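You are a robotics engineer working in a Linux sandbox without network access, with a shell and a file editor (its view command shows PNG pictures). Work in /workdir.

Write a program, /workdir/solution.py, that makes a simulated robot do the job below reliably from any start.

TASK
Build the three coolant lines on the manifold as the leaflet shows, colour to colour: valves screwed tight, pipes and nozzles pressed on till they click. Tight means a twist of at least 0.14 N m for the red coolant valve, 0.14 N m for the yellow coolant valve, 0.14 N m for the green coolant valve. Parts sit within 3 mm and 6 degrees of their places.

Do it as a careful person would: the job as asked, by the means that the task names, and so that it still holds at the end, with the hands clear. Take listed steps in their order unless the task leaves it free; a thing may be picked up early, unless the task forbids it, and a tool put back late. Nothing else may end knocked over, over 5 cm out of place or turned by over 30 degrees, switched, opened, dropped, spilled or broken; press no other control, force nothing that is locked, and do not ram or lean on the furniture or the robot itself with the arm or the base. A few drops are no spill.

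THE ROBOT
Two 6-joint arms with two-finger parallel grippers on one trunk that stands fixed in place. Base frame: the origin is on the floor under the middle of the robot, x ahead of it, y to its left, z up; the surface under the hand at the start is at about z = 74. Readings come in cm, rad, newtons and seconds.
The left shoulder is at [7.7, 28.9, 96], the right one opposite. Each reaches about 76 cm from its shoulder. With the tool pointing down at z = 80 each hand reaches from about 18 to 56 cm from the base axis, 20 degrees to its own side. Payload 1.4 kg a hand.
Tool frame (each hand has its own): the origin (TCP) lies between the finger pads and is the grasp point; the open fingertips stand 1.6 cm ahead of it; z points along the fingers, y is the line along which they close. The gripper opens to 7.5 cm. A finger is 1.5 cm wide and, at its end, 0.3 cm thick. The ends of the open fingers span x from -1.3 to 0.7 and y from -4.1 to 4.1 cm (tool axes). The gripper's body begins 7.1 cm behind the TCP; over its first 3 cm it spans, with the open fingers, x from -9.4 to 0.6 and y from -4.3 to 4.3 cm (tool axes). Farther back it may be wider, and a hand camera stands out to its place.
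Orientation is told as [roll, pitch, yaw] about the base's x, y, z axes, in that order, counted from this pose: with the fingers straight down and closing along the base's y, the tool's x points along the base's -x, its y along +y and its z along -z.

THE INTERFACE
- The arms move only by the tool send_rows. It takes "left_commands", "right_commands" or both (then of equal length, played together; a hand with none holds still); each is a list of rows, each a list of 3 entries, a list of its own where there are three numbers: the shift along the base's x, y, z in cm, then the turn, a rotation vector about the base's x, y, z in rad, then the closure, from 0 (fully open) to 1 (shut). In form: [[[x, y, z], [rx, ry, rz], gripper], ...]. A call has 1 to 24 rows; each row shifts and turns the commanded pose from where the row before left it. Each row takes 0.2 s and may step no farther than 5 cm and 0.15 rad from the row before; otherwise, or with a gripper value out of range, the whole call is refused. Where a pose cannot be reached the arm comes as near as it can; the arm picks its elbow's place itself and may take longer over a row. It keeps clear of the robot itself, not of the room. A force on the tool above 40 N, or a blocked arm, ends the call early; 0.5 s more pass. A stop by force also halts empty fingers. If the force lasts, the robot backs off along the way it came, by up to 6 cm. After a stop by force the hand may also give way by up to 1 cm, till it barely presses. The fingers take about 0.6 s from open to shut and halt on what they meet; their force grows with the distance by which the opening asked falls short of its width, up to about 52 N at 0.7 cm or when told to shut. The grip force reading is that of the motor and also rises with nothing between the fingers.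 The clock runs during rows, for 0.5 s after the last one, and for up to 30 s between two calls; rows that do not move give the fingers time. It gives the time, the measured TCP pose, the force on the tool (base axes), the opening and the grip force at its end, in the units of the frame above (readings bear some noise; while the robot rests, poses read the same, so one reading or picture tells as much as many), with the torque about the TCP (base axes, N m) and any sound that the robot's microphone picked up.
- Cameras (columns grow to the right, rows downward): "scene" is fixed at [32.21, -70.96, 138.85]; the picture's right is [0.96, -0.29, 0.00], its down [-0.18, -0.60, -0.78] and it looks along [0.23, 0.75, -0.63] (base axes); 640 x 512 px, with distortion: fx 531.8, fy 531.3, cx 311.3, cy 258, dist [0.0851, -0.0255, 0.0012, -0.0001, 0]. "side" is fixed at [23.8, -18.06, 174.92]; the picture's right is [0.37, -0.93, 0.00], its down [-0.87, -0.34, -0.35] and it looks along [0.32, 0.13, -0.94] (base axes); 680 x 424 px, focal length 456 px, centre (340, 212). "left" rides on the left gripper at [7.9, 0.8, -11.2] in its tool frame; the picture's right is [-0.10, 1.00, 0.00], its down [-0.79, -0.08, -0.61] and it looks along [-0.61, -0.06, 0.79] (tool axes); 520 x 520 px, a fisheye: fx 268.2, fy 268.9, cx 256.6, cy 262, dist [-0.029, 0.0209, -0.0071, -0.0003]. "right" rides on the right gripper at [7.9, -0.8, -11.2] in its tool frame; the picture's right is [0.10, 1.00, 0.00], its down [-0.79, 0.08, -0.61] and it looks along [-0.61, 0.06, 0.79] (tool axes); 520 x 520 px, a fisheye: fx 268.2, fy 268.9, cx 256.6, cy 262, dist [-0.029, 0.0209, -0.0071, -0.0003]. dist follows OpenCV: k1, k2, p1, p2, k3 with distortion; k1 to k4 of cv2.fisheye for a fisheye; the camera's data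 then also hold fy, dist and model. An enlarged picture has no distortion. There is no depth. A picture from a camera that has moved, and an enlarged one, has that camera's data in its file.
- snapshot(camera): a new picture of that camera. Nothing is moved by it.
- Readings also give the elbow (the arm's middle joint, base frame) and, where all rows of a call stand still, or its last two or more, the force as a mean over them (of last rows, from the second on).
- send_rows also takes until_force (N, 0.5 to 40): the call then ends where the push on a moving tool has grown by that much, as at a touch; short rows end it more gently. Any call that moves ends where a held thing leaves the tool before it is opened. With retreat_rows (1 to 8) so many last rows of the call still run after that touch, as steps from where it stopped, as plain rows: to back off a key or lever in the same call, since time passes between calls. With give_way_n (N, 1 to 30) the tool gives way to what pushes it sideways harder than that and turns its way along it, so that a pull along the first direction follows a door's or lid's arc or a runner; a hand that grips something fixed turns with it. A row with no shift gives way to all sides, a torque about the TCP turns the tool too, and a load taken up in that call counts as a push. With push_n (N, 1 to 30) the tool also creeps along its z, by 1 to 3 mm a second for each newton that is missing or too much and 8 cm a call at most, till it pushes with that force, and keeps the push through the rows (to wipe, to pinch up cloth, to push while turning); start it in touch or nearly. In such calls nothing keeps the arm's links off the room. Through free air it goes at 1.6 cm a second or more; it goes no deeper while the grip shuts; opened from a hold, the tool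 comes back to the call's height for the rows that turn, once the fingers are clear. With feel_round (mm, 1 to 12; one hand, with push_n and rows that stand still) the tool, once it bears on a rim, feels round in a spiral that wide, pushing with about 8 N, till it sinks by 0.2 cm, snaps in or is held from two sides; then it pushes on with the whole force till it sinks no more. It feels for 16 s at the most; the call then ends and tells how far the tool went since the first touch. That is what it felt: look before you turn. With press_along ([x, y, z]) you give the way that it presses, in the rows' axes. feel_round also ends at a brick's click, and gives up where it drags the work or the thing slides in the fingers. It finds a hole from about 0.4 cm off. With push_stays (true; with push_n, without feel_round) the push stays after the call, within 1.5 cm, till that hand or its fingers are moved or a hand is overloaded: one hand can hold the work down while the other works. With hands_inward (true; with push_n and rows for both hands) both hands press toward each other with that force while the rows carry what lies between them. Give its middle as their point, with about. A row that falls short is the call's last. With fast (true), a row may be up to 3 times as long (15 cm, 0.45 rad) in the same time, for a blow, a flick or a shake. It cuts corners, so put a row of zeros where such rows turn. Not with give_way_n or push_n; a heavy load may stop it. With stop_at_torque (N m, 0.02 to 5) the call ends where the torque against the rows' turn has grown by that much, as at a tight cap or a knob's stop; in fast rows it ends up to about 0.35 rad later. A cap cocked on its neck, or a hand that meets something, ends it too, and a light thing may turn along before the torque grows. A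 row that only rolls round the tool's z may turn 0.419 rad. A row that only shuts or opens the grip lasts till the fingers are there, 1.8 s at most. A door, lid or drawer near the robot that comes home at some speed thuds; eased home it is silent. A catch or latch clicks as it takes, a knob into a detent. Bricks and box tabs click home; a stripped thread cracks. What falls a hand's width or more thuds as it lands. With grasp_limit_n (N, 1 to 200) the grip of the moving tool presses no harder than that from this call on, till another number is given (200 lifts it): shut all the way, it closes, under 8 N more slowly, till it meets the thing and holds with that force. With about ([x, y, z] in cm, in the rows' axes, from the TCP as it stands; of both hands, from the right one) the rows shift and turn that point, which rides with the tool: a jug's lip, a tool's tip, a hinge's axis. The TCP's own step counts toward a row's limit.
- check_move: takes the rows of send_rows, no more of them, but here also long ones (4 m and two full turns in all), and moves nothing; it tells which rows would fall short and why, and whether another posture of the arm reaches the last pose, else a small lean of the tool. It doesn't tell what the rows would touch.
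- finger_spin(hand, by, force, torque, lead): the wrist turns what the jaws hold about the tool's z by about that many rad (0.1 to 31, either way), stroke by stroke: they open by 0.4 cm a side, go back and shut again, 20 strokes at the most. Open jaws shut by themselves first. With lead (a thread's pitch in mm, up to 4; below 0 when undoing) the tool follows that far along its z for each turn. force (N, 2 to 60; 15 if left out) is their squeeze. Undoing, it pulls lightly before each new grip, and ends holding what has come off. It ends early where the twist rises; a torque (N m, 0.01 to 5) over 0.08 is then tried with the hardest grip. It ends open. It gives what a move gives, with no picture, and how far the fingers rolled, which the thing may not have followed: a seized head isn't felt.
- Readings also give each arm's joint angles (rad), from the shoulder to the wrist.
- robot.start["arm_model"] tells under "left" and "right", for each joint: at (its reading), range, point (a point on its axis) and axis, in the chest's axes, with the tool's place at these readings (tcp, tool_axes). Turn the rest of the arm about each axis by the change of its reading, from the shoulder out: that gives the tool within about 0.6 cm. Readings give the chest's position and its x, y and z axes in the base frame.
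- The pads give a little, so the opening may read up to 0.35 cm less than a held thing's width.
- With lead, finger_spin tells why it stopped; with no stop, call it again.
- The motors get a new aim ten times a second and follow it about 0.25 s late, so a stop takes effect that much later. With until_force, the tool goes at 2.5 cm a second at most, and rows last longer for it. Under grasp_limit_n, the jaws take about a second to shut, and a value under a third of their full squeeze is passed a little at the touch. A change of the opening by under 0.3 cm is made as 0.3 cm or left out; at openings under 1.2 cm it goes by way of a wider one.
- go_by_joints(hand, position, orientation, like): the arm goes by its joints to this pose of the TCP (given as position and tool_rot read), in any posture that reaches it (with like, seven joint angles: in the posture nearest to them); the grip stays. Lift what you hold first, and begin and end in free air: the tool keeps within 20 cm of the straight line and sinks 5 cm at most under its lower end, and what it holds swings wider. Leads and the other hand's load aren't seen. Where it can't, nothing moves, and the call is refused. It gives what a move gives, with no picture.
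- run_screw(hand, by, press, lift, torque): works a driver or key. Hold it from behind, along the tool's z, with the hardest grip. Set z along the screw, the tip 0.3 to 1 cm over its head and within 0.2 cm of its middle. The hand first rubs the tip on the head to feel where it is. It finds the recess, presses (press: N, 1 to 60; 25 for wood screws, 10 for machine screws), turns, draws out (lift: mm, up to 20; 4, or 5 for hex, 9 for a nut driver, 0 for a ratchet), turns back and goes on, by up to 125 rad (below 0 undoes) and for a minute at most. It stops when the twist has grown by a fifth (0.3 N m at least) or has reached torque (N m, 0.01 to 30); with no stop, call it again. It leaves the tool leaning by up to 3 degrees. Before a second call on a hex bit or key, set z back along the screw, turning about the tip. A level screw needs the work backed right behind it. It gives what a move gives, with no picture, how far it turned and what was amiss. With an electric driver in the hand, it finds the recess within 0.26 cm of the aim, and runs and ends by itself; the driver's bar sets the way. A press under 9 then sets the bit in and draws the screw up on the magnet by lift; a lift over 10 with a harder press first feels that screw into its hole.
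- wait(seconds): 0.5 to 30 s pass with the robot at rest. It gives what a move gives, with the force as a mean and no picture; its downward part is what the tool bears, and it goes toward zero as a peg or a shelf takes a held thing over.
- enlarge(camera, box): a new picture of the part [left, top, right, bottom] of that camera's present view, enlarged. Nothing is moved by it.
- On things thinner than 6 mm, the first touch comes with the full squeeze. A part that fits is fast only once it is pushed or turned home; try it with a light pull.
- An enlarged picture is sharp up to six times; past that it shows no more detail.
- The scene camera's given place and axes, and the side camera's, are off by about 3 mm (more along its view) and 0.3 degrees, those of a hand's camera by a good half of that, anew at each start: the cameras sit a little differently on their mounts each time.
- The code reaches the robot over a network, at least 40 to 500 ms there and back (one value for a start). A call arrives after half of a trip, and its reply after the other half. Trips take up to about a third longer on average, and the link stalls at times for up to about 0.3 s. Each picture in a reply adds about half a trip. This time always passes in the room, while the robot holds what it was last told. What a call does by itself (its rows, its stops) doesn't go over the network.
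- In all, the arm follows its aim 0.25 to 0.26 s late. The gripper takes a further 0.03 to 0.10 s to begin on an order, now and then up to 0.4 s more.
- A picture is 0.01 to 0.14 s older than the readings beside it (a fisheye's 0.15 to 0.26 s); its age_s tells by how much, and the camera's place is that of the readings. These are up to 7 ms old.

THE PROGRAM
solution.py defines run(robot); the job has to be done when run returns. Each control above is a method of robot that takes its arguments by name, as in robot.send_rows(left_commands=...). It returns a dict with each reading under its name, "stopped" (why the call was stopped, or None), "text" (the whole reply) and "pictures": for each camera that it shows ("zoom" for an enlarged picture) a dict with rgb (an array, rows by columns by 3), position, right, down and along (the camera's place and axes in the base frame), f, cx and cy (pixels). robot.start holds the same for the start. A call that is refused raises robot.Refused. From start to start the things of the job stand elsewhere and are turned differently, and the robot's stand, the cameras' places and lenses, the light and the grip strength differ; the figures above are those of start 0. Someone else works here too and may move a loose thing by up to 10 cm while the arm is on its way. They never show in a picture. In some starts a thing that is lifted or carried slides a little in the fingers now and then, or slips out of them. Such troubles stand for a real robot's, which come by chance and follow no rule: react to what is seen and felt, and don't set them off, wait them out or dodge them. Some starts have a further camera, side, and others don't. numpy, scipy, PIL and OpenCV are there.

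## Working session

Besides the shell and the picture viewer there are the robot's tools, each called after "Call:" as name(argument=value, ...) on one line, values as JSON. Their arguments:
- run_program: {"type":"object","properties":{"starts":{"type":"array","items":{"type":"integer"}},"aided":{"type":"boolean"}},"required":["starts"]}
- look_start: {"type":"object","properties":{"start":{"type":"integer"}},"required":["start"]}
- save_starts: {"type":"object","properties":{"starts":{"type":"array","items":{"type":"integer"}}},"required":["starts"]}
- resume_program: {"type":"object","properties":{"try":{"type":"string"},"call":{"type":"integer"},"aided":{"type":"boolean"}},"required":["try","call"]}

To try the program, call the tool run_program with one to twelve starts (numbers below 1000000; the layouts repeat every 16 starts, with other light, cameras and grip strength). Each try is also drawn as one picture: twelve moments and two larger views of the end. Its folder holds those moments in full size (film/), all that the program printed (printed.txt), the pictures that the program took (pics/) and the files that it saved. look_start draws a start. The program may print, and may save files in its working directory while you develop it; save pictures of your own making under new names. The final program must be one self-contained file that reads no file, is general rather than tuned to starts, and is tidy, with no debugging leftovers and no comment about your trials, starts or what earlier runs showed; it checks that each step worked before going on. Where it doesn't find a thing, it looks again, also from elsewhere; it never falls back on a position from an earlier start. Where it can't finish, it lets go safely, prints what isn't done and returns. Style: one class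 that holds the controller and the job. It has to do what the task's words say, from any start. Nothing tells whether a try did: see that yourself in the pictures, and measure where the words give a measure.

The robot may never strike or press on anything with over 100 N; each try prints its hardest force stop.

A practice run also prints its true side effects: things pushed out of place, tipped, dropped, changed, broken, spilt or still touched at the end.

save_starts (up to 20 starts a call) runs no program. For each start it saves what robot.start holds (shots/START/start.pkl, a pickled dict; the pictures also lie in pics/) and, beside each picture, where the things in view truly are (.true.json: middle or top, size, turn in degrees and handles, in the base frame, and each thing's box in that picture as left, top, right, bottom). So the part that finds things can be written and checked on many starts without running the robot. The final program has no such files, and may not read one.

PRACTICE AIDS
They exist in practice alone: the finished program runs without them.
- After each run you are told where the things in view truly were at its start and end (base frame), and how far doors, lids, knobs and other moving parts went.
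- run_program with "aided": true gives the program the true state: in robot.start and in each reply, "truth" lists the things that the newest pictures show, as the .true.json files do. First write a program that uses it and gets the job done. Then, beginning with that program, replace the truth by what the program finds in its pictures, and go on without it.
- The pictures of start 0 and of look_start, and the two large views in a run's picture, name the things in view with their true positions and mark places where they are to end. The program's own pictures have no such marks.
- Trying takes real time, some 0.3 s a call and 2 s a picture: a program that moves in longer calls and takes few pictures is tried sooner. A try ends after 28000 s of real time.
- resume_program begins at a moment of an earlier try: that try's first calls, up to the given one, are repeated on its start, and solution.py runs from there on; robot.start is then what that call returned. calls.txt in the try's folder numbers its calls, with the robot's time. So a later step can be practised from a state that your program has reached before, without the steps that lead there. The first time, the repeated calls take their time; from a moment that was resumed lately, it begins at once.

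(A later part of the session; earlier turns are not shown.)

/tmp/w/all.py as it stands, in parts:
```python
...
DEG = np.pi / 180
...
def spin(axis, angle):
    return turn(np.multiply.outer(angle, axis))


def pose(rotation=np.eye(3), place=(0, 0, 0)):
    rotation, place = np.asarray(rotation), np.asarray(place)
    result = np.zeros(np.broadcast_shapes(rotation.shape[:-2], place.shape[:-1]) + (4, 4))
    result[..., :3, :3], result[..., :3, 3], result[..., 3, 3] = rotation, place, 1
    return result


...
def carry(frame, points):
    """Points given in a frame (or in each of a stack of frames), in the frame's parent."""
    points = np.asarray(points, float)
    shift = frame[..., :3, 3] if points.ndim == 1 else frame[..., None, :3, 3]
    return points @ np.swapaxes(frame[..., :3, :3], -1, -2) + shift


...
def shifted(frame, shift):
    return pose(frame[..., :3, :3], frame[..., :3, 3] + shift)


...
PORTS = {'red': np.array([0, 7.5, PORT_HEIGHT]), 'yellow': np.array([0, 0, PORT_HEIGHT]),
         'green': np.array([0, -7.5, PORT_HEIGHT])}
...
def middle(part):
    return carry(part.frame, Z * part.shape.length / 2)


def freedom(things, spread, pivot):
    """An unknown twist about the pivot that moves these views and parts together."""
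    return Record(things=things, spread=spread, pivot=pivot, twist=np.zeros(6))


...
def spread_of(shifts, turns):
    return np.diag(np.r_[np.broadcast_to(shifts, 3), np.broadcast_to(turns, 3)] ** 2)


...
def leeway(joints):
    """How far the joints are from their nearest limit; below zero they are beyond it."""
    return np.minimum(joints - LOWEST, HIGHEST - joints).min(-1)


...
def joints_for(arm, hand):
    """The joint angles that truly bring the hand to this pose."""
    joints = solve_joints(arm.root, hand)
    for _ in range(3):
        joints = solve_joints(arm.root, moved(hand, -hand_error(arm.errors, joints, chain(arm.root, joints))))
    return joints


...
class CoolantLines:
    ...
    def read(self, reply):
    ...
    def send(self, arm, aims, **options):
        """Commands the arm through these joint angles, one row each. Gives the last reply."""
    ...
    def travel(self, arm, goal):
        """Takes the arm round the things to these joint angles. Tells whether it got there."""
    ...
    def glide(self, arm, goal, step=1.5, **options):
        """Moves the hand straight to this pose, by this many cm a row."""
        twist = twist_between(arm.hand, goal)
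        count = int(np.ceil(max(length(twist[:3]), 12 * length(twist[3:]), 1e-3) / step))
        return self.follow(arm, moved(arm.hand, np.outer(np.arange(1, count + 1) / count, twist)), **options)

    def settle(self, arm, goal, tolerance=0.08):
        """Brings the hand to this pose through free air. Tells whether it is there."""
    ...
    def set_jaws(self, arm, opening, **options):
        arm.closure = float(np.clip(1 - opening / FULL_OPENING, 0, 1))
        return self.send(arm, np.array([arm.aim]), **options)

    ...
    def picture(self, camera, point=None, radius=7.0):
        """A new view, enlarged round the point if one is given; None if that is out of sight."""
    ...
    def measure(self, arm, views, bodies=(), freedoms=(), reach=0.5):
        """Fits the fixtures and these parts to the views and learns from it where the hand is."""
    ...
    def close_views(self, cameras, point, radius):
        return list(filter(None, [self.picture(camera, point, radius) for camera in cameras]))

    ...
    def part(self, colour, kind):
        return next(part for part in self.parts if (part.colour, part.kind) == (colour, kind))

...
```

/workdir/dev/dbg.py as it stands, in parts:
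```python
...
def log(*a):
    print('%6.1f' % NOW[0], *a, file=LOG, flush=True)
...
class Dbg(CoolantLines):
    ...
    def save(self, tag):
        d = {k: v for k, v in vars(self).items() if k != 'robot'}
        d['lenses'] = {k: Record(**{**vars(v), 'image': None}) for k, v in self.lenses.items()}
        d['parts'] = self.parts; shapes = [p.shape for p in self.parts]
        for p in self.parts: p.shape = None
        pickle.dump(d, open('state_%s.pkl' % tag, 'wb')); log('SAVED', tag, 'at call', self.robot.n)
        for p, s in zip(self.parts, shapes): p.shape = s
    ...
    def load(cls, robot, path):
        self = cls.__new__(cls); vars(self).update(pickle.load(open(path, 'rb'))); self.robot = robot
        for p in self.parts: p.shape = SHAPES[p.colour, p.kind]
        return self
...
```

```bash
cd /workdir/dev; cat src/f_job.py
```

```text
# ---------------------------------------------------------------- the job

class CoolantLines:
    """Finds the things, steers both arms and builds the three lines."""

    def __init__(self, robot):
        self.robot = robot
        self.random = np.random.default_rng(1)
        self.bench = np.eye(4)
        self.leaflet = None
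        self.lenses = {name: make_view(picture, given_pose(picture), name)
                       for name, picture in robot.start['pictures'].items()}
        self.parts = [Record(colour=colour, kind=kind, shape=shape, frame=None, score=0, holder=None, mounted=False)
                      for (colour, kind), shape in SHAPES.items()]
        self.arms = {name: self.new_arm(name) for name in ('right', 'left')}
        self.fixed_cameras = [name for name in ('side', 'scene') if name in self.lenses]
        self.read(robot.start)

    def new_arm(self, name):
        start = self.robot.start
        base = pose(place=np.array(start['arm_model'][name]['point'][0]) * [1, 1, 0] + start['chest position'] * Z)
        tool = self.tool_reading(start, name)
        return Record(name=name, base=base, root=base, aim=solve_joints(base, tool), closure=0.0, held=None,
                      errors=new_errors(), mount=inverse(tool) @ self.lenses[name].frame, rest=None)

    # ------------------------------------------------------------ readings and moves

    @staticmethod
    def tool_reading(reply, name):
        rotation = Rotation.from_euler('xyz', reply[name + '_tool_rot']).as_matrix() @ np.diag([-1, 1, -1])
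        return pose(rotation, reply[name + '_position'])

    def read(self, reply):
        for name, arm in self.arms.items():
            arm.motors = solve_joints(arm.base, self.tool_reading(reply, name))
            arm.joints = arm.motors - PLAY * np.clip((arm.aim - arm.motors) / DEAD_BAND, -1, 1)
            arm.hand = hand_at(arm, arm.joints)
            arm.opening = reply[name + '_grip_width']
            force = reply.get(name + '_mean force', reply[name + '_contact_force'])
            arm.load = (np.array([force, reply[name + '_ft_torque']]) @ self.bench[:3, :3]).ravel()
            if arm.held:
                arm.held.frame = arm.hand @ arm.grip
        return reply

    def send(self, arm, aims, **options):
        """Commands the arm through these joint angles, one row each. Gives the last reply."""
        for first in range(0, len(aims), 24):
            path = np.vstack([arm.aim, aims[first:first + 24]])
            tools = chain(arm.base, path).tool
            twists = [twist_between(a, b) for a, b in zip(tools, tools[1:])]
            rows = [[twist[:3].tolist(), twist[3:].tolist(), arm.closure] for twist in twists]
            reply = self.robot.send_rows(**{arm.name + '_commands': rows}, **options)
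            arm.aim = path[-1]
            self.read(reply)
            if reply['stopped']:
                arm.aim = arm.motors
                break
        return reply

    @staticmethod
    def rows_through(arm, waypoints, pace=1.0):
        """Joint angles from the present aim through the waypoints, in steps that a row may take."""
        aims, last = [], arm.aim
        for waypoint in waypoints:
            tools = chain(arm.base, np.linspace(last, waypoint, 41)).tool
            shifts = length(np.diff(tools[:, :3, 3], axis=0))
            turns = length(np.diff(tools[:, :3, :3], axis=0).reshape(-1, 9)) / np.sqrt(2)
            run = np.r_[0, np.cumsum(np.maximum(shifts / 4.5, turns / 0.135) + 1e-6)]
            shares = np.interp(np.linspace(0, run[-1], 1 + int(np.ceil(run[-1] / pace))), run, np.linspace(0, 1, 41))
            aims += list(last + np.outer(shares[1:], waypoint - last))
            last = waypoint
        return np.array(aims)

    def travel(self, arm, goal):
        """Takes the arm round the things to these joint angles. Tells whether it got there."""
        for _ in range(2):
            route = self.route(arm, goal)
            if route is None:
                return False
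            if not self.send(arm, self.rows_through(arm, route))['stopped']:
                return True
        return False

    def follow(self, arm, hands, **options):
        """Leads the hand through these poses, each joint's command being ahead by its friction."""
        path = np.vstack([arm.joints, joints_for(arm, np.array(hands))])
        lead, aims = arm.aim - arm.joints, []
        for k in range(1, len(path)):
            way = path[min(k + 2, len(path) - 1)] - path[k - 1]
            turning = (np.abs(way) > 0.05 * DEG) & (way * lead < 0.5 * DEAD_BAND * np.abs(way))
            lead = np.where(turning, np.sign(way) * (0.85 * DEAD_BAND + PLAY), lead)
            aims.append(np.clip(path[k] + lead, LOWEST - [0, 0, 0.1, 0, 0, 0], HIGHEST))
        return self.send(arm, self.rows_through(arm, aims), **options)

    def glide(self, arm, goal, step=1.5, **options):
        """Moves the hand straight to this pose, by this many cm a row."""
        twist = twist_between(arm.hand, goal)
        count = int(np.ceil(max(length(twist[:3]), 12 * length(twist[3:]), 1e-3) / step))
        return self.follow(arm, moved(arm.hand, np.outer(np.arange(1, count + 1) / count, twist)), **options)

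    def settle(self, arm, goal, tolerance=0.08):
        """Brings the hand to this pose through free air. Tells whether it is there."""
        for _ in range(5):
            self.glide(arm, goal)
            miss = twist_between(arm.hand, goal)
            if length(miss[:3]) < tolerance and length(miss[3:]) < 0.1 * tolerance:
                break
        return length(miss[:3]) < 3 * tolerance

    def set_jaws(self, arm, opening, **options):
        arm.closure = float(np.clip(1 - opening / FULL_OPENING, 0, 1))
        return self.send(arm, np.array([arm.aim]), **options)

    # ------------------------------------------------------------ free room

    def known_parts(self, *skipped):
        return [part for part in self.parts if part.frame is not None and not among(part, skipped)]

    @staticmethod
    def arm_balls(arm, joints, opening=None, hands=None):
        hands = hand_at(arm, joints) if hands is None else hands
        balls = [link_balls(chain(arm.root, joints)),
                 carry_balls(hands, hand_balls(arm.opening if opening is None else opening))]
        return np.concatenate(balls, -2)

    def room(self, arm, balls, *skipped):
        """For each set of balls, the gap to the nearest thing, up to 3 cm."""
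        gaps = [np.min(balls[..., 2] - balls[..., 3], -1) + 0.3] + [gap_to_box(balls, *box) for box in FIXTURES]
        gaps += [gap_to_part(balls, part) for part in self.known_parts(arm.held, *skipped)]
        if self.leaflet is not None:
            box = carry(self.leaflet, corners(LEAFLET[0], [LEAFLET_DEPTH, *LEAFLET[2, 1:]]))
            gaps.append(gap_to(balls, partial(leaflet_distance, self.leaflet), box.min(0), box.max(0)))
        outer = carry_balls(self.bench, balls[..., 4:, :].reshape(-1, 4)).reshape(balls.shape[:-2] + (-1, 4))
        gaps += [gap_to_box(outer, *box) for box in ROBOT_BOXES]
        for other in self.arms.values():
            if other is not arm:
                hull = np.vstack([link_balls(chain(other.root, other.joints)), carry_balls(other.hand, HAND_HULL)])
                gaps.append(gap_to(balls, lambda points: np.min(cdist(points, hull[:, :3]) - hull[:, 3], 1),
                                   hull[:, :3].min(0) - 7, hull[:, :3].max(0) + 7))
        return np.min(gaps, axis=0)

    def arm_room(self, arm, joints):
        """The gap round the arm and what it holds at each of these joint angles."""
        hands = hand_at(arm, joints)
        balls = self.arm_balls(arm, joints, hands=hands)
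        if arm.held:
            balls = np.concatenate([balls, carry_balls(hands @ arm.grip, part_balls(arm.held))], -2)
        return self.room(arm, balls)

    def route(self, arm, goal):
        """Waypoints to the goal that keep clear of everything, or None."""
        ends = np.array([arm.joints, goal])
        hands, tight = hand_at(arm, ends), self.arm_room(arm, ends) - 0.25
        inward = unit((arm.root[:3, 3] - hands[:, :3, 3]) * [1, 1, 0])
        options = [ends[[0, 0, 1, 1]]]
        for spread in np.linspace(0.1, 1, 150):
            shifts = self.random.uniform(0, 25 * spread, (2, 2))
            via = solve_joints(arm.root, shifted(hands, shifts[:, :1] * Z + shifts[:, 1:] * inward))
            via = np.clip(via + self.random.normal(0, 0.25 * spread ** 2, (2, 6)), LOWEST + 0.1, HIGHEST - 0.1)
            options.append(np.vstack([ends[0], via, ends[1]]))
        options.sort(key=lambda points: length(np.diff(points, axis=0) * [3, 3, 2, 1, 1, 0.5]).sum())
        for points in options:
            path = np.vstack([np.linspace(a, b, 2 + int(length((b - a) * [20, 20, 15, 8, 8, 5])))
                              for a, b in zip(points, points[1:])])
            places = chain(arm.root, path).tool[:, :3, 3]
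            needed = np.min(tight + 0.2 * length(places[:, None] - places[[0, -1]]), 1)
            if (self.arm_room(arm, path) >= np.minimum(needed, 2.0)).all():
                return [b for a, b in zip(points, points[1:]) if np.abs(b - a).max() > 1e-6] or [goal]
        return None

    # ------------------------------------------------------------ looking

    def lens(self, camera):
        """The camera's lens at its present pose."""
        lens = self.lenses[camera]
        if camera in self.arms:
            lens.frame = self.arms[camera].hand @ self.arms[camera].mount
        return lens

    def picture(self, camera, point=None, radius=7.0):
        """A new view, enlarged round the point if one is given; None if that is out of sight."""
        lens = self.lens(camera)
        if point is None:
            picture = self.robot.snapshot(camera=camera)['pictures'][camera]
        else:
            centre, size = project(lens, point), np.array(lens.hidden.shape[::-1])
            if not in_sight(lens, centre):
                return None
            half = np.clip(radius * pixels_per_cm(lens, point), size.min() / 12, size.min() / 3) * size / size.min()
            centre = np.clip(centre, half, size - half)
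            box = np.rint(np.r_[centre - half, centre + half]).astype(int).tolist()
            picture = self.robot.enlarge(camera=camera, box=box)['pictures']['zoom']
        view = make_view(picture, lens.frame, camera)
        self.mask_arms(view)
        return view

    def mask_arms(self, view):
        for arm in self.arms.values():
            balls = self.arm_balls(arm, arm.joints, hands=arm.hand)
            if view.camera == arm.name:
                balls = balls[-len(hand_balls(0)):-len(PALM)]
            mask_balls(view, balls)

    def printed_areas(self, view):
        """Where the view shows the parts' colours on other things: rings, labels, barb and leaflet."""
        layer = np.zeros_like(view.hidden)
        patches = [corners(*BARB)]
        for colour, port in PORTS.items():
            patches += [port + circle(1.85), corners((-2, port[1] - 1.5, 2.7), (-2, port[1] + 1.5, 3.85))]
        if self.leaflet is not None:
            face = [np.linspace(a + 0.05 * (b - a), b, 12) for a, b in zip(np.linspace(*LEAFLET[:2], 12),
                                                                           np.linspace(*LEAFLET[:1:-1], 12))]
            patches.append(carry(self.leaflet, np.vstack(face)))
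        for points in patches:
            ahead = points[unit(points - view.frame[:3, 3]) @ view.frame[:3, 2] > 0.3]
            if len(ahead) > 2:
                fill(layer, project(view, ahead))
        return grown(layer, 1)

    def measure(self, arm, views, bodies=(), freedoms=(), reach=0.5):
        """Fits the fixtures and these parts to the views and learns from it where the hand is."""
        links, pivot = chain(arm.root, arm.joints), arm.hand[:3, 3]
        spread = hand_spread(arm.errors, arm.joints, links) * 2 + spread_of(0.06, 0.15 * DEG)
        hand, own = Record(frame=arm.hand), [view for view in views if view.camera == arm.name]
        whole = freedom([hand] + own + [arm.held] * bool(arm.held), spread, pivot)
        doubt = np.sqrt(np.trace(spread[3:, 3:]))
        if doubt > 1.2 * DEG:
            twist = np.r_[0, 0, 0, rough_turn(own[0], self.known_parts(), min(3 * doubt, 0.16))]
            for thing in whole.things:
                thing.frame = moved(thing.frame, twist, own[0].frame[:3, 3])
            reach = 1.0
        slack = [freedom([view], spread_of(0.07, 0.04 * DEG), view.frame[:3, 3])
                 for view in views if view.camera != arm.name]
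        adjust(views, [FIXED, *bodies], [whole, *freedoms, *slack], self.known_parts(), reach)
        sure = FIXED.found > 40 and FIXED.share > 0.4
        if sure:
            information = np.linalg.inv(whole.left) - np.linalg.inv(spread)
            noise = np.linalg.inv(information + np.linalg.inv(spread_of(10, 1)))
            seen = noise @ np.linalg.solve(whole.left, twist_between(arm.hand, hand.frame))
            learn_error(arm.errors, arm.joints, links, twist_between(links.tool, arm.hand) + seen,
                        noise + spread_of(0.03, 0.05 * DEG))
        if arm.held:
            arm.grip = inverse(hand.frame) @ arm.held.frame
        arm.hand = hand_at(arm, arm.joints)
        if arm.held:
            arm.held.frame = arm.hand @ arm.grip
        return sure, hand.frame

    def find_bench(self):
        """Finds the manifold and fits the fixed cameras to it. Tells whether it was found."""
        views = [self.picture(camera) for camera in self.fixed_cameras]
        score, bench = max((find_ports(view, (45, 0), 55, TABLE_HEIGHT + PORT_HEIGHT, np.arange(-80, 81, 2) * DEG)
                            for view in views), key=lambda result: result[0])
        if score < 0.1:
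            return False
        self.bench = bench
        for arm in self.arms.values():
            arm.root = inverse(bench) @ arm.base
            arm.hand = hand_at(arm, arm.joints)
        for view in views:
            view.frame = self.lenses[view.camera].frame = inverse(bench) @ view.frame
        return True

    def fit_fixed_cameras(self):
        """Fits the fixed cameras, and the arms' bases along with them, to the fixtures."""
        views = [self.picture(camera) for camera in self.fixed_cameras]
        robot = Record(frame=inverse(self.bench))
        for reach in (1.5, 0.3):
            freedoms = [freedom([robot] + views, spread_of([1, 1, 0.05], [1e-4, 1e-4, 2 * DEG]), np.zeros(3))]
            freedoms += [freedom([view for view in views if view.camera == camera], spread_of(0.4, 0.35 * DEG),
                                 self.lenses[camera].frame[:3, 3]) for camera in self.fixed_cameras]
            adjust(views, [FIXED], freedoms, [], reach)
            for view in views:
                self.lenses[view.camera].frame = view.frame
            if reach > 1:
                views += self.close_views(self.fixed_cameras, 2 * Z, 14)
        self.bench = inverse(robot.frame)
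        for arm in self.arms.values():
            arm.root = robot.frame @ arm.base
            arm.hand = hand_at(arm, arm.joints)
        self.leaflet = find_leaflet(views[:len(self.fixed_cameras)])[1]

    def park(self, arm):
        """Takes the arm to where it hides least of the table and is out of the other's way."""
        if arm.rest is None:
            outward = np.sign(arm.base[1, 3]) * np.arange(-30, 111, 10) * DEG
            choices = np.array([[azimuth, 0.05, 1.75, 1.25, 0, 0] for azimuth in outward])
            balls = self.arm_balls(arm, choices)
            table = np.array(list(product(range(-24, 22, 4), range(-44, 45, 4), [1])))
            costs = 3 * np.abs(outward) + 2 * np.maximum(45 - length(hand_at(arm, choices)[:, :2, 3]), 0)
            for camera in self.fixed_cameras:
                costs += [hidden_by(each, self.lenses[camera].frame[:3, 3], table).sum() for each in balls]
            arm.rest = choices[np.argmin(costs + 1000 * (self.room(arm, balls) < 2))]
        return np.abs(arm.joints - arm.rest).max() < 0.1 or self.travel(arm, arm.rest)

    def take_turn(self, arm):
        """Gets the other arm out of this one's way."""
        for other in self.arms.values():
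            if other is not arm:
                self.park(other)

    def look_from(self, arm, point, distance=28.0, novelty=0.0):
        """Takes the hand's camera to a steep view of the point; with novelty, to a posture unlike
        those that it has been seen in. Tells whether it got there."""
        bearing = np.arctan2(*carry(inverse(arm.root), point)[1::-1])
        joints = self.random.uniform([bearing - 0.6, -0.3, 0.7, -0.6, -0.7, -1.6],
                                     [bearing + 0.6, 1.3, 2.3, 1.4, 0.7, 1.6], (6000, 6))
        hands = chain(arm.root, joints).tool
        eyes = hands @ arm.mount
        ways = point - eyes[:, :3, 3]
        costs = (4 * angle_between(ways, eyes[:, :3, 2] - 0.15 * eyes[:, :3, 1]) + 2 * angle_between(ways, -Z)
                 + np.abs(length(ways) - distance) / 8 + 0.3 * length(joints - arm.joints)
                 + 9 * (hands[:, 2, 3] < 12))
        if novelty and len(arm.errors.joints):
            costs -= novelty * np.min(length((joints[:, None] - arm.errors.joints) * [2, 2, 2, 1.5, 1.5, 0.7]), 1)
        best = joints[np.argsort(costs)[:60]]
        return any(self.travel(arm, goal) for goal in best[self.arm_room(arm, best) > 2.5][:3])

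    def calibrate(self, arm):
        """Looks at the manifold from several postures to learn where the hand truly is."""
        self.take_turn(arm)
        for _ in range(8):
            if len(arm.errors.joints) >= 3:
                return True
            if self.look_from(arm, self.random.uniform(-4, 4) * Y, 28, 1.5):
                self.measure(arm, [self.picture(arm.name)])
        return False

    def weigh_for(self, view, colour, others, border=0.1):
        """Weighs the view for this colour, leaving out prints and what the other parts account for."""
        unknown = self.printed_areas(view)
        for part in others:
            if part.colour == colour or part.frame[2, 2] > 0.8:
                unknown |= silhouette(view, part, border)
        weigh(view, colour, unknown)

    def recognise(self, views, colour, point):
        """Names and places the loose parts of this colour that the views show near the point."""
        loose = [part for part in self.parts if part.colour == colour and not part.mounted and not part.holder
                 and (part.frame is None or length(middle(part) - point) < 7)]
        others, trials, tried = self.known_parts(*loose), [], []
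        while loose:
            for view in views:
                self.weigh_for(view, colour, others)
            for view in views:
                for pixel in stains(view, 0.5):
                    spot = at_height(view, pixel, 1.5)
                    if length(spot - point) < 6 and all(seen is not view or length(spot - other) > 0.3 for seen, other in tried):
                        tried.append((view, spot))
                        trials += [(part, fitted(views, part, frame, others))
                                   for part in loose for frame in likely_poses(view, part, pixel)]
            for part, peg in product(loose, RACK_PEGS):
                if part.kind == 'pipe' and length((peg - point)[:2]) < 6:
                    trials.append((part, fitted(views, part, pose(place=peg), others)))
                    trials[-1][1].score += 0.1
            part, best = max(trials, key=lambda trial: trial[1].score, default=(None, None))
            if not trials or best.score < 0.55:
                break
            part.frame, part.score = best.frame, best.score
            others, loose = others + [best], [other for other in loose if other is not part]
            trials = [trial for trial in trials
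                      if trial[0] is not part and gap_to_part(part_balls_at(trial[1]), best) > -0.5]

    def close_views(self, cameras, point, radius):
        return list(filter(None, [self.picture(camera, point, radius) for camera in cameras]))

    def search(self, camera):
        """Enlarges each patch of colour in the camera's view that no known part accounts for."""
        view = self.picture(camera)
        if camera in self.arms:
            self.measure(self.arms[camera], [view])
        cameras = [camera] + [other for other in self.fixed_cameras if other != camera]
        if any(part.frame is None and part.kind == 'pipe' for part in self.parts):
            self.search_pegs(cameras)
        for colour in PORTS:
            visited = []
            while len(visited) < 6 and any(part.colour == colour and part.frame is None for part in self.parts):
                self.weigh_for(view, colour, self.known_parts(), 0.5)
                points = [at_height(view, pixel, 1.5) for pixel in stains(view, 0.4)]
                points = [point for point in points if all(length(point - other) > 3 for other in visited)]
                if not points:
                    break
                visited.append(points[0])
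                self.recognise(self.close_views(cameras, points[0], 10), colour, points[0])

    def search_pegs(self, cameras):
        """Places the pipes that stand on their rack."""
        views = self.close_views(cameras, RACK_PEGS[1] + 5 * Z, 13)
        for least in (0.7, 0.5) if views else ():
            for part in self.parts:
                if part.kind == 'pipe' and part.frame is None:
                    others = self.known_parts()
                    for view in views:
                        self.weigh_for(view, part.colour, others)
                    best = max((fitted(views, part, pose(place=peg), others) for peg in RACK_PEGS),
                               key=lambda trial: trial.score)
                    if best.score > least and all(length((best.frame - other.frame)[:2, 3]) > 2 for other in others):
                        part.frame, part.score = best.frame, best.score

    def survey(self, wanted):
        """Seeks the parts whose places are unknown, by the fixed cameras and then by the hands',
        till the wanted ones are found. Tells whether they are."""
        for arm in self.arms.values():
            self.park(arm)
        for camera in self.fixed_cameras:
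            self.search(camera)
        for x, y in ((6, 12), (6, -12), (8, 34), (8, -34), (-16, 22), (-16, -22), (-12, 45), (-12, -45), (-18, 0)):
            if all(part.frame is not None for part in wanted):
                return True
            point = np.array([x, y, 0.0])
            arm = min(self.arms.values(), key=lambda arm: length(arm.root[:3, 3] - point))
            self.take_turn(arm)
            if self.look_from(arm, point, 34):
                self.search(arm.name)
        return all(part.frame is not None for part in wanted)

    def prepare(self):
        if not self.find_bench():
            return False
        for arm in self.arms.values():
            self.park(arm)
        self.fit_fixed_cameras()
        for camera in self.fixed_cameras:
            self.search(camera)
        return all(self.calibrate(arm) for arm in self.arms.values())
```

```bash
cd /workdir/dev; cat src/g_job.py; cat dbg.py; cat mk.sh; cat x2.py; cat x3.py; cat lib.py; cat ed.py
```

```text
    # ------------------------------------------------------------ planning

    def part(self, colour, kind):
        return next(part for part in self.parts if (part.colour, part.kind) == (colour, kind))

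    def support(self, part):
        """The part that this one is pressed on; None for a valve."""
        return self.part(part.colour, KINDS[KINDS.index(part.kind) - 1]) if part.kind != 'valve' else None

    def seat(self, part):
        """Where the part's foot belongs."""
        below = self.support(part)
        if below is None:
            return PORTS[part.colour] - THREAD_LENGTH * Z
        return carry(below.frame, (below.shape.length - SOCKET_DEPTH) * Z)

    def posture_costs(self, arm, hands, openings, *skipped):
        """For each pose of the hand, a cost that grows as joints near their limits or the arm nears
        things; infinite where it can't be."""
        costs = np.full(len(hands), np.inf)
        near = leeway(solve_joints(arm.root, hands)) > -0.15
        if near.any():
            joints = joints_for(arm, hands[near])
            free = leeway(joints)
            gaps = self.room(arm, self.arm_balls(arm, joints, np.broadcast_to(openings, len(hands))[near], hands[near]),
                             *skipped)
            costs[near] = np.where((free > 0.03) & (gaps > 0.15),
                                   5 * np.maximum(0.3 - free, 0) + 6 * np.maximum(0.55 - gaps, 0)
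                                   + 0.5 * np.maximum(1.2 - gaps, 0), np.inf)
        return costs

    def mounting_poses(self, arm, part, grip, opening):
        """The part's seated poses, turned all round the upright, and their costs with this grip."""
        seats = pose(spin(Z, np.arange(0, 360, 10) * DEG), self.seat(part))
        hands = seats @ grip
        costs = np.maximum(self.posture_costs(arm, hands, opening + 1, part),
                           self.posture_costs(arm, shifted(hands, 3.5 * Z), opening + 1, part))
        return seats, costs + 0.8 * np.abs(solve_joints(arm.root, hands)[:, 5])

    def mounting_costs(self, arm, part):
        stations, slants = MOUNTING_GRIPS[part.kind]
        costs = {(station, slant): 0.25 * i + 0.25 * j + self.mounting_poses(
            arm, part, grip_across(station, slant * DEG, 0.5, 0.0), 3.0)[1].min()
                 for i, station in enumerate(stations) for j, slant in enumerate(slants)}
        return {key: cost for key, cost in costs.items() if cost < np.inf}

    def pick_plans(self, arm, part, grips):
        """The ways for the arm to take the part with these grips, best first."""
        hands, plans = part.frame @ grips.poses, []
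        ways = -hands[:, :3, 2] if part.frame[2, 2] > 0.8 else np.tile(Z, (len(hands), 1))
        for spare, extra in ((1.8, 0), (0.9, 0.8)):
            openings = np.minimum(grips.widths + spare, FULL_OPENING)
            costs = grips.costs + extra + self.posture_costs(arm, hands, openings)
            for i in np.argsort(costs)[:40]:
                if costs[i] < np.inf:
                    plans.append(Record(arm=arm, hand=hands[i], way=ways[i], opening=openings[i],
                                        width=grips.widths[i], cost=costs[i]))
        for plan in sorted(plans, key=lambda plan: plan.cost):
            approach = shifted(plan.hand, np.outer((1, 2, 3.5, 5.5), plan.way))
            if (self.posture_costs(arm, approach, plan.opening).max() < np.inf
                    and self.posture_costs(arm, plan.hand[None], plan.width, part)[0] < np.inf):
                yield plan

    def plan_mounting_pick(self, part, arms, mounting_costs):
        plans = [next(self.pick_plans(arm, part, mounting_grips(part, mounting_costs[arm.name])), None)
                 for arm in arms if mounting_costs[arm.name]]
        return min(filter(None, plans), key=lambda plan: plan.cost, default=None)

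    # ------------------------------------------------------------ picking

    def check_place(self, arm, part):
        """Finds the part anew from close by. Tells whether it is still about there."""
        self.measure(arm, [self.picture(arm.name)])
        point, others = middle(part), self.known_parts(part)
        views = self.close_views([arm.name] + self.fixed_cameras, point, part.shape.length / 2 + 3.5)
        if not views:
            return True
        for view in views:
            self.weigh_for(view, part.colour, others)
        trial = fitted(views, part, part.frame, others)
        if trial.score > 0.75:
            part.frame, part.score = trial.frame, trial.score
        else:
            part.frame = None
            self.recognise(views, part.colour, point)
        return part.frame is not None and length(middle(part) - point) < 3

    def pick(self, part, plan, replan):
        """Takes the part and lifts it. The plan is made anew after each look. Tells whether it is held."""
        arm = plan.arm
        self.take_turn(arm)
        if not self.travel(arm, joints_for(arm, shifted(plan.hand, 5.5 * plan.way))):
            return False
        for height in (5.5, 3.0):
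            self.set_jaws(arm, plan.opening)
            if height < 5:
                self.settle(arm, shifted(plan.hand, height * plan.way), 0.2)
            plan = self.check_place(arm, part) and replan(arm)
            if not plan:
                return False
            twist = twist_between(arm.hand, shifted(plan.hand, height * plan.way))
            if length(twist[3:]) > 0.5 or length(twist[:3]) > 3:
                if not self.travel(arm, joints_for(arm, shifted(plan.hand, 5.5 * plan.way))):
                    return False
        self.set_jaws(arm, plan.opening)
        self.settle(arm, shifted(plan.hand, 2.5 * plan.way), 0.12)
        self.glide(arm, plan.hand, 0.8)
        self.glide(arm, plan.hand)
        self.set_jaws(arm, 0, grasp_limit_n=200)
        if abs(arm.opening + 0.15 - plan.width) > 0.9:
            self.set_jaws(arm, plan.opening)
            self.glide(arm, shifted(arm.hand, 5.5 * plan.way))
            return False
        arm.held, part.holder, arm.grip = part, arm.name, inverse(plan.hand) @ part.frame
        arm.held_width = arm.opening
        self.glide(arm, shifted(arm.hand, 4 * Z), 1.0)
        return self.measure_grip(arm, 1.0)

    def measure_grip(self, arm, doubt, support=None):
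        """Measures how the part lies in the fingers, with this much (cm) doubt. Tells whether it
        is still held."""
        part = arm.held
        point = middle(part) if part.kind != 'pipe' else carry(part.frame, 3 * Z)
        views = [self.picture(arm.name)] + self.close_views([arm.name] + self.fixed_cameras, point, 7)
        axes = block_diag(arm.hand[:3, :3], arm.hand[:3, :3])
        spread = axes @ spread_of(doubt * np.array([0.35, 0.2, 0.35]), doubt * np.array([4, 8, 4]) * DEG) @ axes.T
        freedoms = [freedom([part], spread, arm.hand[:3, 3])]
        if support is not None:
            freedoms.append(freedom([support], spread_of(0.02, 1 * DEG), support.frame[:3, 3]))
        self.measure(arm, views, [part] + [support] * bool(support), freedoms, 0.3 + 0.4 * doubt)
        return part.share > 0.3 and arm.opening > 0.5
import pickle, time, traceback, os
np.set_printoptions(precision=2, suppress=True, linewidth=200)
LOG = open('log.txt', 'w')
NOW = [0]
def log(*a):
    print('%6.1f' % NOW[0], *a, file=LOG, flush=True)
SHOT = [0]
def shot(view, job, tag, bodies=None):
    im = np.ascontiguousarray(np.uint8(view.image[:, :, ::-1]))
    edge = cv2.dilate(view.hidden, np.ones((3, 3))) > view.hidden
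    im[edge] = (255, 0, 255)
    parts = job.known_parts()
    for P, _, _ in outlines_in(view, [FIXED] + parts, parts):
        if len(P):
            for u in project(view, P): cv2.circle(im, tuple(int(x) for x in np.rint(u)), 0, (255, 255, 0), -1)
    SHOT[0] += 1
    cv2.imwrite('v%03d_%s_%s.jpg' % (SHOT[0], view.camera, tag), im, [1, 88])
def tw(t): return np.r_[t[:3], t[3:] / DEG]
def pp(part):
    if part.frame is None: return '%s %s ?' % (part.colour, part.kind)
    u = part.frame[:3, 2]
    return '%s %s %s head %.0f slope %.0f sc %.2f' % (part.colour, part.kind, middle(part), np.arctan2(u[1], u[0]) / DEG, np.arcsin(np.clip(u[2], -1, 1)) / DEG, part.score)
class Spy:
    def __init__(s, robot): s.r = robot; s.start = robot.start; s.Refused = robot.Refused; s.n = 0
    def __getattr__(s, k):
        f = getattr(s.r, k)
        def g(**kw):
            r = f(**kw); s.n += 1
            NOW[0] = r.get('time_s', NOW[0])
            extra = [l for l in r['text'].split('\n') if l and not l.startswith(('left_', 'right_', 'time_s', 'chest', 'right joints', 'left joints'))]
            if k not in ('snapshot', 'enlarge') and (r.get('stopped') or extra): log('  call', s.n, k, 'STOP' if r.get('stopped') else '', r.get('stopped') or '', extra)
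            return r
        return g
class Dbg(CoolantLines):
    def measure(self, arm, views, *a, **k):
        before = arm.hand; r = super().measure(arm, views, *a, **k)
        log('measure', arm.name, [v.camera for v in views], r[0], 'fix', FIXED.found, round(FIXED.share, 2), 'hand', tw(twist_between(before, r[1])), [(b.colour, b.kind, b.found, round(b.share, 2)) for b in (a[0] if a else k.get('bodies', ()))])
        for v in views: shot(v, self, 'm')
        return r
    def recognise(self, views, colour, *a, **k):
        t = time.process_time(); old = [p.frame for p in self.parts]; r = super().recognise(views, colour, *a, **k)
        log('recognise', [v.camera for v in views], colour, a[0], [pp(p) for p, o in zip(self.parts, old) if p.frame is not o], '%.1fs' % (time.process_time() - t))
        for view in views: shot(view, self, colour)
        return r
    def search_pegs(self, *a):
        super().search_pegs(*a); log('pegs', [pp(p) for p in self.parts if p.kind == 'pipe'])
    def check_place(self, arm, part):
        r = super().check_place(arm, part); log('check_place', r, pp(part)); return r
    def settle(self, arm, goal, *a, **k):
        n = self.robot.n; r = super().settle(arm, goal, *a, **k); log('settle', r, self.robot.n - n, tw(twist_between(arm.hand, goal))); return r
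    def measure_grip(self, arm, *a, **k):
        r = super().measure_grip(arm, *a, **k); g = arm.grip
        log('grip', r, 'open', arm.opening, 'foot', g[:3, 3], 'slant %.1f skew %.1f' % (np.arctan2(-g[0, 2], -g[2, 2]) / DEG, np.arcsin(g[1, 2]) / DEG), 'foot at', arm.held.frame[:3, 3], 'tilt', arm.held.frame[:2, 2] / DEG); return r
    def route(self, arm, goal):
        t = time.process_time(); r = super().route(arm, goal)
        if r is None or time.process_time() - t > 1: log('route', arm.name, r and len(r), '%.1fs' % (time.process_time() - t), self.arm_room(arm, np.array([arm.joints, goal])))
        return r
    def save(self, tag):
        d = {k: v for k, v in vars(self).items() if k != 'robot'}
        d['lenses'] = {k: Record(**{**vars(v), 'image': None}) for k, v in self.lenses.items()}
        d['parts'] = self.parts; shapes = [p.shape for p in self.parts]
        for p in self.parts: p.shape = None
        pickle.dump(d, open('state_%s.pkl' % tag, 'wb')); log('SAVED', tag, 'at call', self.robot.n)
        for p, s in zip(self.parts, shapes): p.shape = s
    @classmethod
    def load(cls, robot, path):
        self = cls.__new__(cls); vars(self).update(pickle.load(open(path, 'rb'))); self.robot = robot
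        for p in self.parts: p.shape = SHAPES[p.colour, p.kind]
        return self
def guarded(f):
    def run(robot):
        try: f(Spy(robot))
        except Exception: log(traceback.format_exc()); print(traceback.format_exc()[-600:])
    return run
def pl(plan, part):
    if not plan: return None
    g = inverse(plan.hand) @ part.frame
    return '%s cost %.1f open %.1f w %.1f foot %s slant %.0f lean %.0f q %s' % (plan.arm.name, plan.cost, plan.opening, plan.width, g[:3, 3], np.arctan2(-g[0, 2], -g[2, 2]) / DEG, np.arccos(-plan.hand[2, 2]) / DEG, np.rint(joints_for(plan.arm, plan.hand) / DEG))
#!/bin/bash
# builds solution.py from src plus the given dev files (none: the production program)
cd /workdir/dev; if [ $# = 0 ]; then cat src/*.py tail.py > ../solution.py; else cat src/*.py dbg.py "$@" > ../solution.py; fi; python3 -m py_compile ../solution.py; rm -rf ../__pycache__
@guarded
def run(robot):
    job = Dbg(robot); job.prepare(); job.survey(job.parts)
    for p in job.parts: log(pp(p))
    job.save('survey')
    part = job.part('green', 'valve'); mc = {n: job.mounting_costs(a, part) for n, a in job.arms.items()}
    plan = job.plan_mounting_pick(part, job.arms.values(), mc); log(pl(plan, part))
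    def replan(arm):
        p = job.plan_mounting_pick(part, [arm], mc); log(pl(p, part)); return p
    log('picked', job.pick(part, plan, replan)); arm = plan.arm
    job.save('picked')
    seats, costs = job.mounting_poses(arm, part, inverse(arm.grip), arm.opening); log(costs)
    seat = seats[np.argmin(costs)]; job.goal = seat
    log(job.travel(arm, joints_for(arm, shifted(seat, 3.5 * Z) @ inverse(arm.grip))))
    for h in (3.0, 1.7, 1.7):
        job.settle(arm, shifted(seat, h * Z) @ inverse(arm.grip))
        job.measure_grip(arm, 0.4)
    job.save('hover')
@guarded
def run(robot):
    job = Dbg.load(robot, '/workdir/runs/009_start2/state_hover.pkl'); arm = job.arms['right']; job.read(robot.start); part = arm.held
    def st(tag): log(tag, 'foot', part.frame[:3, 3] - PORTS['green'], 'tilt', part.frame[:2, 2] / DEG, 'yaw %.1f' % (np.arctan2(part.frame[1, 0], part.frame[0, 0]) / DEG), 'lag', (arm.aim - arm.motors) / DEG, 'load', arm.load, arm.opening)
    at = lambda h, a=0: shifted(job.goal, h * Z) @ pose(spin(Z, a)) @ inverse(arm.grip)
    for i in range(6):
        job.glide(arm, at(1.6)); st('hover')
        if length((part.frame[:3, 3] - PORTS['green'])[:2]) < .08: break
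    job.glide(arm, at(0.8), .3); st('down')
    job.measure_grip(arm, .3); st('seen')
    for i in range(6):
        q = joints_for(arm, shifted(arm.hand, -.4 * Z)) - arm.joints
        job.send(arm, np.array([arm.aim + q] * 2)); st('push')
    job.measure_grip(arm, .3); st('seen'); job.save('in')
    for i in range(6):
        q = joints_for(arm, moved(arm.hand, np.r_[0, 0, 0, 0, 0, -10 * DEG], part.frame[:3, 3])) - arm.joints
        job.send(arm, job.rows_through(arm, [arm.aim + q], .7)); st('turn')
    job.measure_grip(arm, .3); st('seen'); job.save('turned')
import glob,pickle,json,sys,time,os
os.makedirs('/tmp/w',exist_ok=True); open('/tmp/w/all.py','w').write(''.join(open(f).read() for f in sorted(glob.glob('/workdir/dev/src/*.py')))); exec(compile(open('/tmp/w/all.py').read(),'/tmp/w/all.py','exec'))
os.makedirs('/tmp/w',exist_ok=True); _cwd=os.getcwd(); os.chdir('/tmp/w'); exec(compile(open('/workdir/dev/dbg.py').read(),'dbg','exec')); LOG=sys.stdout
def truth(s):
    T={}
    for f in glob.glob(f'/workdir/shots/{s%16}/pics/*.true.json'):
        for t in json.load(open(f))['things']:
            n=t['name'].split(); key=({'short':'red','long':'yellow','medium':'green'}.get(n[0],n[0]),n[-1]); T[key]=t
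    return T
def true_bench(s):
    t=truth(s)['yellow','pipe']; R=spin(Z,(t['yaw']+90)*DEG); return pose(R,np.r_[t['centre'][:2],74]-R@[2.5,-19.9,0])
def state(run,tag): return Dbg.load(None,glob.glob(f'/workdir/runs/{run}/state_{tag}.pkl')[0])
def sub(f,a,b,n=1):
    p='/workdir/dev/'+(f if '/' in f or f in('dbg.py',) else 'src/'+f); s=open(p).read()
    assert s.count(a)>=1,('missing',f,a[:60])
    assert n==0 or s.count(a)==n,('count',s.count(a),f,a[:60])
    open(p,'w').write(s.replace(a,b))
def between(f,a,b,new):
    p='/workdir/dev/src/'+f; s=open(p).read(); i=s.index(a); j=s.index(b,i+1) if b else len(s)
    open(p,'w').write(s[:i]+new+s[j:])
```

View /workdir/start0/pics/000_scene.png

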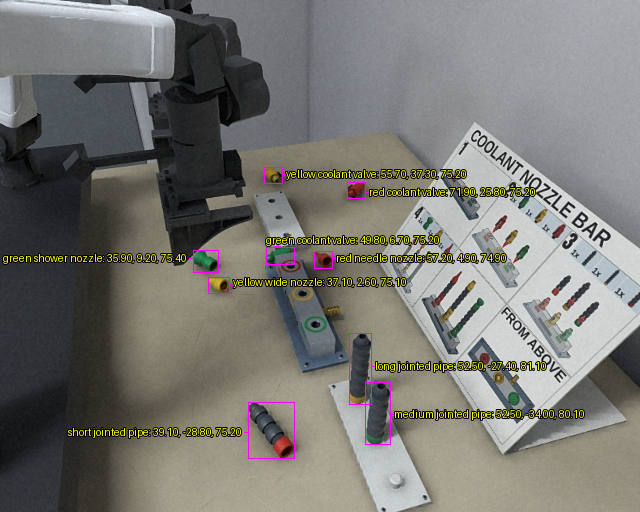

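```bash
cd /workdir; ls runs runs/011_start2 runs/011_start2/pics; cat runs/011_start2/log.txt | cut -c1-260; cat runs/011_start2/calls.txt | tail -30 | cut -c1-200
```

```text
runs:
002_start15
003_start11
003_start15
003_start9
004_start15
005_start15
005_start31
005_start9
006_start9
007_start15
008_start0
008_start1
008_start2
008_start3
008_start4
008_start5
008_start6
008_start7
009_start2
010_start2
011_start2

runs/011_start2:
calls.txt
film
film.png
log.txt
pics
printed.txt
solution.py
state_in.pkl
state_turned.pkl
v001_right_m.jpg
v002_right_m.jpg
v003_side_m.jpg
v004_scene_m.jpg
v005_right_m.jpg
v006_right_m.jpg
v007_side_m.jpg
v008_scene_m.jpg
v009_right_m.jpg
v010_right_m.jpg
v011_side_m.jpg
v012_scene_m.jpg

runs/011_start2/pics:
114_zoom.json
114_zoom.png
117_right.json
117_right.png
118_zoom.json
118_zoom.png
119_zoom.json
119_zoom.png
120_zoom.json
120_zoom.png
128_right.json
128_right.png
129_zoom.json
129_zoom.png
130_zoom.json
130_zoom.png
131_zoom.json
131_zoom.png
139_right.json
139_right.png
140_zoom.json
140_zoom.png
141_zoom.json
141_zoom.png
142_zoom.json
142_zoom.png
 135.0 hover foot [-0.05 -0.03  0.53] tilt [-0.04  0.24] yaw 19.9 lag [ 0.16  0.83  0.45 -0.53  0.2  -0.26] load [ 1.    0.4  -0.2   0.02  0.03  0.03] 3.17
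 136.5 down foot [ 0.1   0.03 -0.19] tilt [-0.57 -0.15] yaw 20.0 lag [-0.24  0.74  0.21  0.31 -0.51  0.36] load [ 0.8   0.7   1.5  -0.03  0.03  0.02] 3.17
 136.5 measure right ['right', 'right', 'side', 'scene'] True fix 269.0 0.96 hand [-0.07 -0.07 -0.1   0.03  0.09 -0.12] [('green', 'valve', np.float64(266.0), np.float64(0.66))]
 136.5 grip True open 3.17 foot [ 2.56 -0.5   2.26] slant 60.3 skew -0.2 foot at [ 0.01 -7.51  4.06] tilt [-0.26 -0.16]
 136.5 seen foot [ 0.01 -0.01 -0.24] tilt [-0.26 -0.16] yaw 19.8 lag [-0.24  0.74  0.21  0.31 -0.51  0.36] load [ 0.8   0.7   1.5  -0.03  0.03  0.02] 3.17
 140.2 push foot [ 0.09  0.03 -0.58] tilt [-0.34 -0.29] yaw 19.9 lag [-0.22  0.72  0.34  0.31 -0.42  0.32] load [ 0.7   0.    1.8  -0.15  0.24  0.02] 3.17
 141.4 push foot [ 0.08  0.04 -0.64] tilt [-0.38 -0.3 ] yaw 19.8 lag [-0.26  1.49  0.29 -0.3  -0.55  0.25] load [-4.39 -1.42  6.1  -0.17  0.22 -0.01] 3.17
 142.7 push foot [ 0.09  0.04 -0.71] tilt [-0.46 -0.33] yaw 19.8 lag [-0.24  2.21  0.24 -0.87 -0.49  0.29] load [-7.59 -2.53  8.8  -0.15  0.21 -0.05] 3.17
 143.9 push foot [ 0.11  0.06 -0.77] tilt [-1.1  -0.55] yaw 19.8 lag [-0.28  2.69 -0.21 -0.23 -0.57  0.25] load [-12.78  -4.86  14.2   -0.17   0.24  -0.07] 3.17
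 145.1 push foot [ 0.15  0.07 -0.8 ] tilt [-1.58 -0.72] yaw 19.8 lag [-0.26  3.31 -0.51 -0.04 -0.56  0.26] load [-16.18  -4.87  16.3   -0.07   0.17  -0.08] 3.17
 146.3 push foot [ 0.16  0.1  -0.83] tilt [-1.94 -0.85] yaw 19.8 lag [-0.27  3.97 -0.76 -0.05 -0.52  0.29] load [-18.17  -6.18  18.5   -0.06   0.19  -0.1 ] 3.17
 146.3 measure right ['right', 'right', 'side', 'scene'] True fix 267.0 0.94 hand [-0.01 -0.06  0.14  0.11 -0.14 -0.11] [('green', 'valve', np.float64(229.0), np.float64(0.59))]
 146.3 grip True open 3.17 foot [ 2.6  -0.51  2.16] slant 62.2 skew 0.1 foot at [ 0.07 -7.47  3.55] tilt [-0.35 -0.03]
 146.3 seen foot [ 0.07  0.03 -0.75] tilt [-0.35 -0.03] yaw 19.8 lag [-0.27  3.97 -0.76 -0.05 -0.52  0.29] load [-18.17  -6.18  18.5   -0.06   0.19  -0.1 ] 3.17
 146.3 SAVED in at call 16
 150.1 turn foot [ 0.14 -0.01 -0.72] tilt [-1.46 -0.13] yaw 9.9 lag [-0.28  3.41 -1.49  2.32 -0.6   0.58] load [-15.28  -3.67  15.4   -0.08   0.31  -0.01] 3.17
 151.3 turn foot [ 0.15  0.   -0.72] tilt [-2.    0.18] yaw -0.6 lag [-0.57  3.09 -1.64  3.19 -1.4   0.44] load [-13.19  -2.66  13.1    0.03   0.24  -0.06] 3.17
 152.5 turn foot [ 0.18  0.   -0.69] tilt [-1.83  0.58] yaw -11.1 lag [-0.67  3.09 -1.22  2.39 -1.89  0.07] load [-12.69  -1.76  10.1    0.15  -0.37  -0.02] 3.17
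 153.8 turn foot [ 0.17 -0.05 -0.65] tilt [-1.95  1.06] yaw -21.8 lag [-0.86  2.95 -0.94  1.95 -2.73 -0.42] load [-12.9   -0.26  10.9    0.32  -0.12  -0.08] 3.17
 155.0 turn foot [ 0.18 -0.1  -0.61] tilt [-1.78  1.57] yaw -32.3 lag [-0.91  2.82 -0.52  1.14 -3.18 -0.97] load [-9.6  -0.84  9.1   0.32 -0.34 -0.05] 3.17
 156.4 turn foot [ 0.21 -0.12 -0.5 ] tilt [-1.54  2.06] yaw -42.6 lag [-0.94  2.63  0.08  0.06 -3.5  -1.66] load [-8.89 -1.14  7.4   0.17 -0.54 -0.01] 3.17
 156.4 measure right ['right', 'right', 'side', 'scene'] True fix 214.0 0.96 hand [-0.05 -0.04 -0.19  0.3   0.16 -0.08] [('green', 'valve', np.float64(234.0), np.float64(0.65))]
 156.4 grip True open 3.17 foot [ 2.69 -0.5   2.02] slant 63.9 skew -0.2 foot at [ 0.04 -7.51  3.6 ] tilt [-0.25  0.39]
 156.4 seen foot [ 0.04 -0.01 -0.7 ] tilt [-0.25  0.39] yaw -43.6 lag [-0.94  2.63  0.08  0.06 -3.5  -1.66] load [-8.89 -1.14  7.4   0.17 -0.54 -0.01] 3.17
 156.4 SAVED turned at call 26
91 132.4 s snapshot
92 132.8 s enlarge
93 133.3 s enlarge
94 133.9 s enlarge
95 135.0 s send_rows
96 136.5 s send_rows
97 136.8 s snapshot
98 137.2 s enlarge
99 137.7 s enlarge
100 138.2 s enlarge
101 140.2 s send_rows
102 141.4 s send_rows
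103 142.7 s send_rows
104 143.9 s send_rows
105 145.1 s send_rows
106 146.3 s send_rows
107 146.6 s snapshot
108 147.1 s enlarge
109 147.6 s enlarge
110 148.0 s enlarge
111 150.1 s send_rows
112 151.3 s send_rows
113 152.5 s send_rows
114 153.8 s send_rows
115 155.0 s send_rows
116 156.4 s send_rows
117 156.8 s snapshot
118 157.2 s enlarge
119 157.8 s enlarge
120 158.2 s enlarge
```

```bash
cd /workdir/dev; cat > x4.py <<'EOF'
@guarded
def run(robot):
    job = Dbg.load(robot, '/workdir/runs/011_start2/state_turned.pkl'); arm = job.arms['right']; job.read(robot.start); part = arm.held
    def st(tag): log(tag, 'foot', part.frame[:3, 3] - PORTS['green'], 'tilt', part.frame[:2, 2] / DEG, 'yaw %.1f' % (np.arctan2(part.frame[1, 0], part.frame[0, 0]) / DEG), 'lag', (arm.aim - arm.motors) / DEG, 'load', arm.load, arm.opening)
    def see():
        views = [job.picture(arm.name)] + job.close_views([arm.name] + job.fixed_cameras, middle(part), 6)
        job.measure(arm, views, [part], [freedom([part], spread_of([.1, .1, .3], [2 * DEG, 2 * DEG, 1e-3]), part.frame[:3, 3])], .5); st('seen')
    job.send(arm, np.array([arm.motors + .3 * (arm.aim - arm.motors)] * 2)); st('relax')
    arm.held = None; part.holder = None
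    job.set_jaws(arm, 5.0); st('open')
    job.glide(arm, shifted(arm.hand, 5 * Z)); see()
    job.save('released')
    top = carry(part.frame, 4.95 * Z)
    hands = pose(spin(Z, np.arange(0, 360, 10) * DEG) @ spin(Y, np.pi), top + 1.0 * Z)
    q = joints_for(arm, hands); log(np.c_[np.rint(q / DEG), leeway(q) / DEG])
    k = np.argmin(np.abs(q[:, 5])); goal = hands[k]
    job.set_jaws(arm, 3.5)
    log(job.travel(arm, joints_for(arm, shifted(goal, 3 * Z))))
    job.settle(arm, shifted(goal, 2 * Z)); see()
    top = carry(part.frame, 4.95 * Z); goal = pose(goal[:3, :3], top + 1.0 * Z)
    job.settle(arm, goal); see()
    job.save('above')
    for i in range(6):
        r = robot.finger_spin(hand='right', by=3.14, force=20, torque=0.16, lead=1.5); job.read(r); log('hand', arm.hand[:3, 3] - top, 'load', arm.load, arm.opening, arm.motors / DEG)
        log(r['text'][-500:])
        see()
EOF
./mk.sh x4.py
```

```text
(no output)
```

Call:
resume_program(try="011_start2", call=120)

```text
start 2: the program ran to its end; ended at 415 s after 57 calls; force stops 0; side effects: none; picture: runs/012_start2/film.png
truly, at the start (base frame, cm): red coolant valve middle [46.0, 13.0, 75.2], turned 141.0 degrees; short jointed pipe middle [58.6, -22.0, 75.2], turned -162.0 degrees; red needle nozzle middle [57.5, -15.4, 74.9], turned -58.0 degrees; yellow coolant valve middle [52.7, 6.3, 75.6], turned 133.0 degrees; long jointed pipe middle [52.5, -27.4, 81.1], turned -90.0 degrees; yellow wide nozzle middle [39.7, 20.0, 75.1], turned -32.0 degrees; green coolant valve middle [40.3, -2.2, 75.2], turned 10.0 degrees; medium jointed pipe middle [52.5, -34.0, 80.1], turned -90.0 degrees; green shower nozzle middle [61.2, 22.4, 75.4], turned 179.0 degrees
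truly, at the end (base frame, cm): red coolant valve middle [46.0, 13.0, 75.2], turned 141.0 degrees; short jointed pipe middle [58.6, -22.0, 75.2], turned -162.0 degrees; red needle nozzle middle [57.5, -15.4, 74.9], turned -58.0 degrees; yellow coolant valve middle [52.7, 6.3, 75.6], turned 133.0 degrees; long jointed pipe middle [52.5, -27.4, 81.1], turned -90.0 degrees; yellow wide nozzle middle [39.7, 20.0, 75.1], turned -32.0 degrees; green coolant valve middle [49.6, -15.0, 79.9], turned -93.0 degrees; medium jointed pipe middle [52.5, -34.0, 80.1], turned -90.0 degrees; green shower nozzle middle [61.2, 22.4, 75.4], turned 179.0 degrees; leaflet middle [76.6, 0.9, 87.3], turned -87.0 degrees
```

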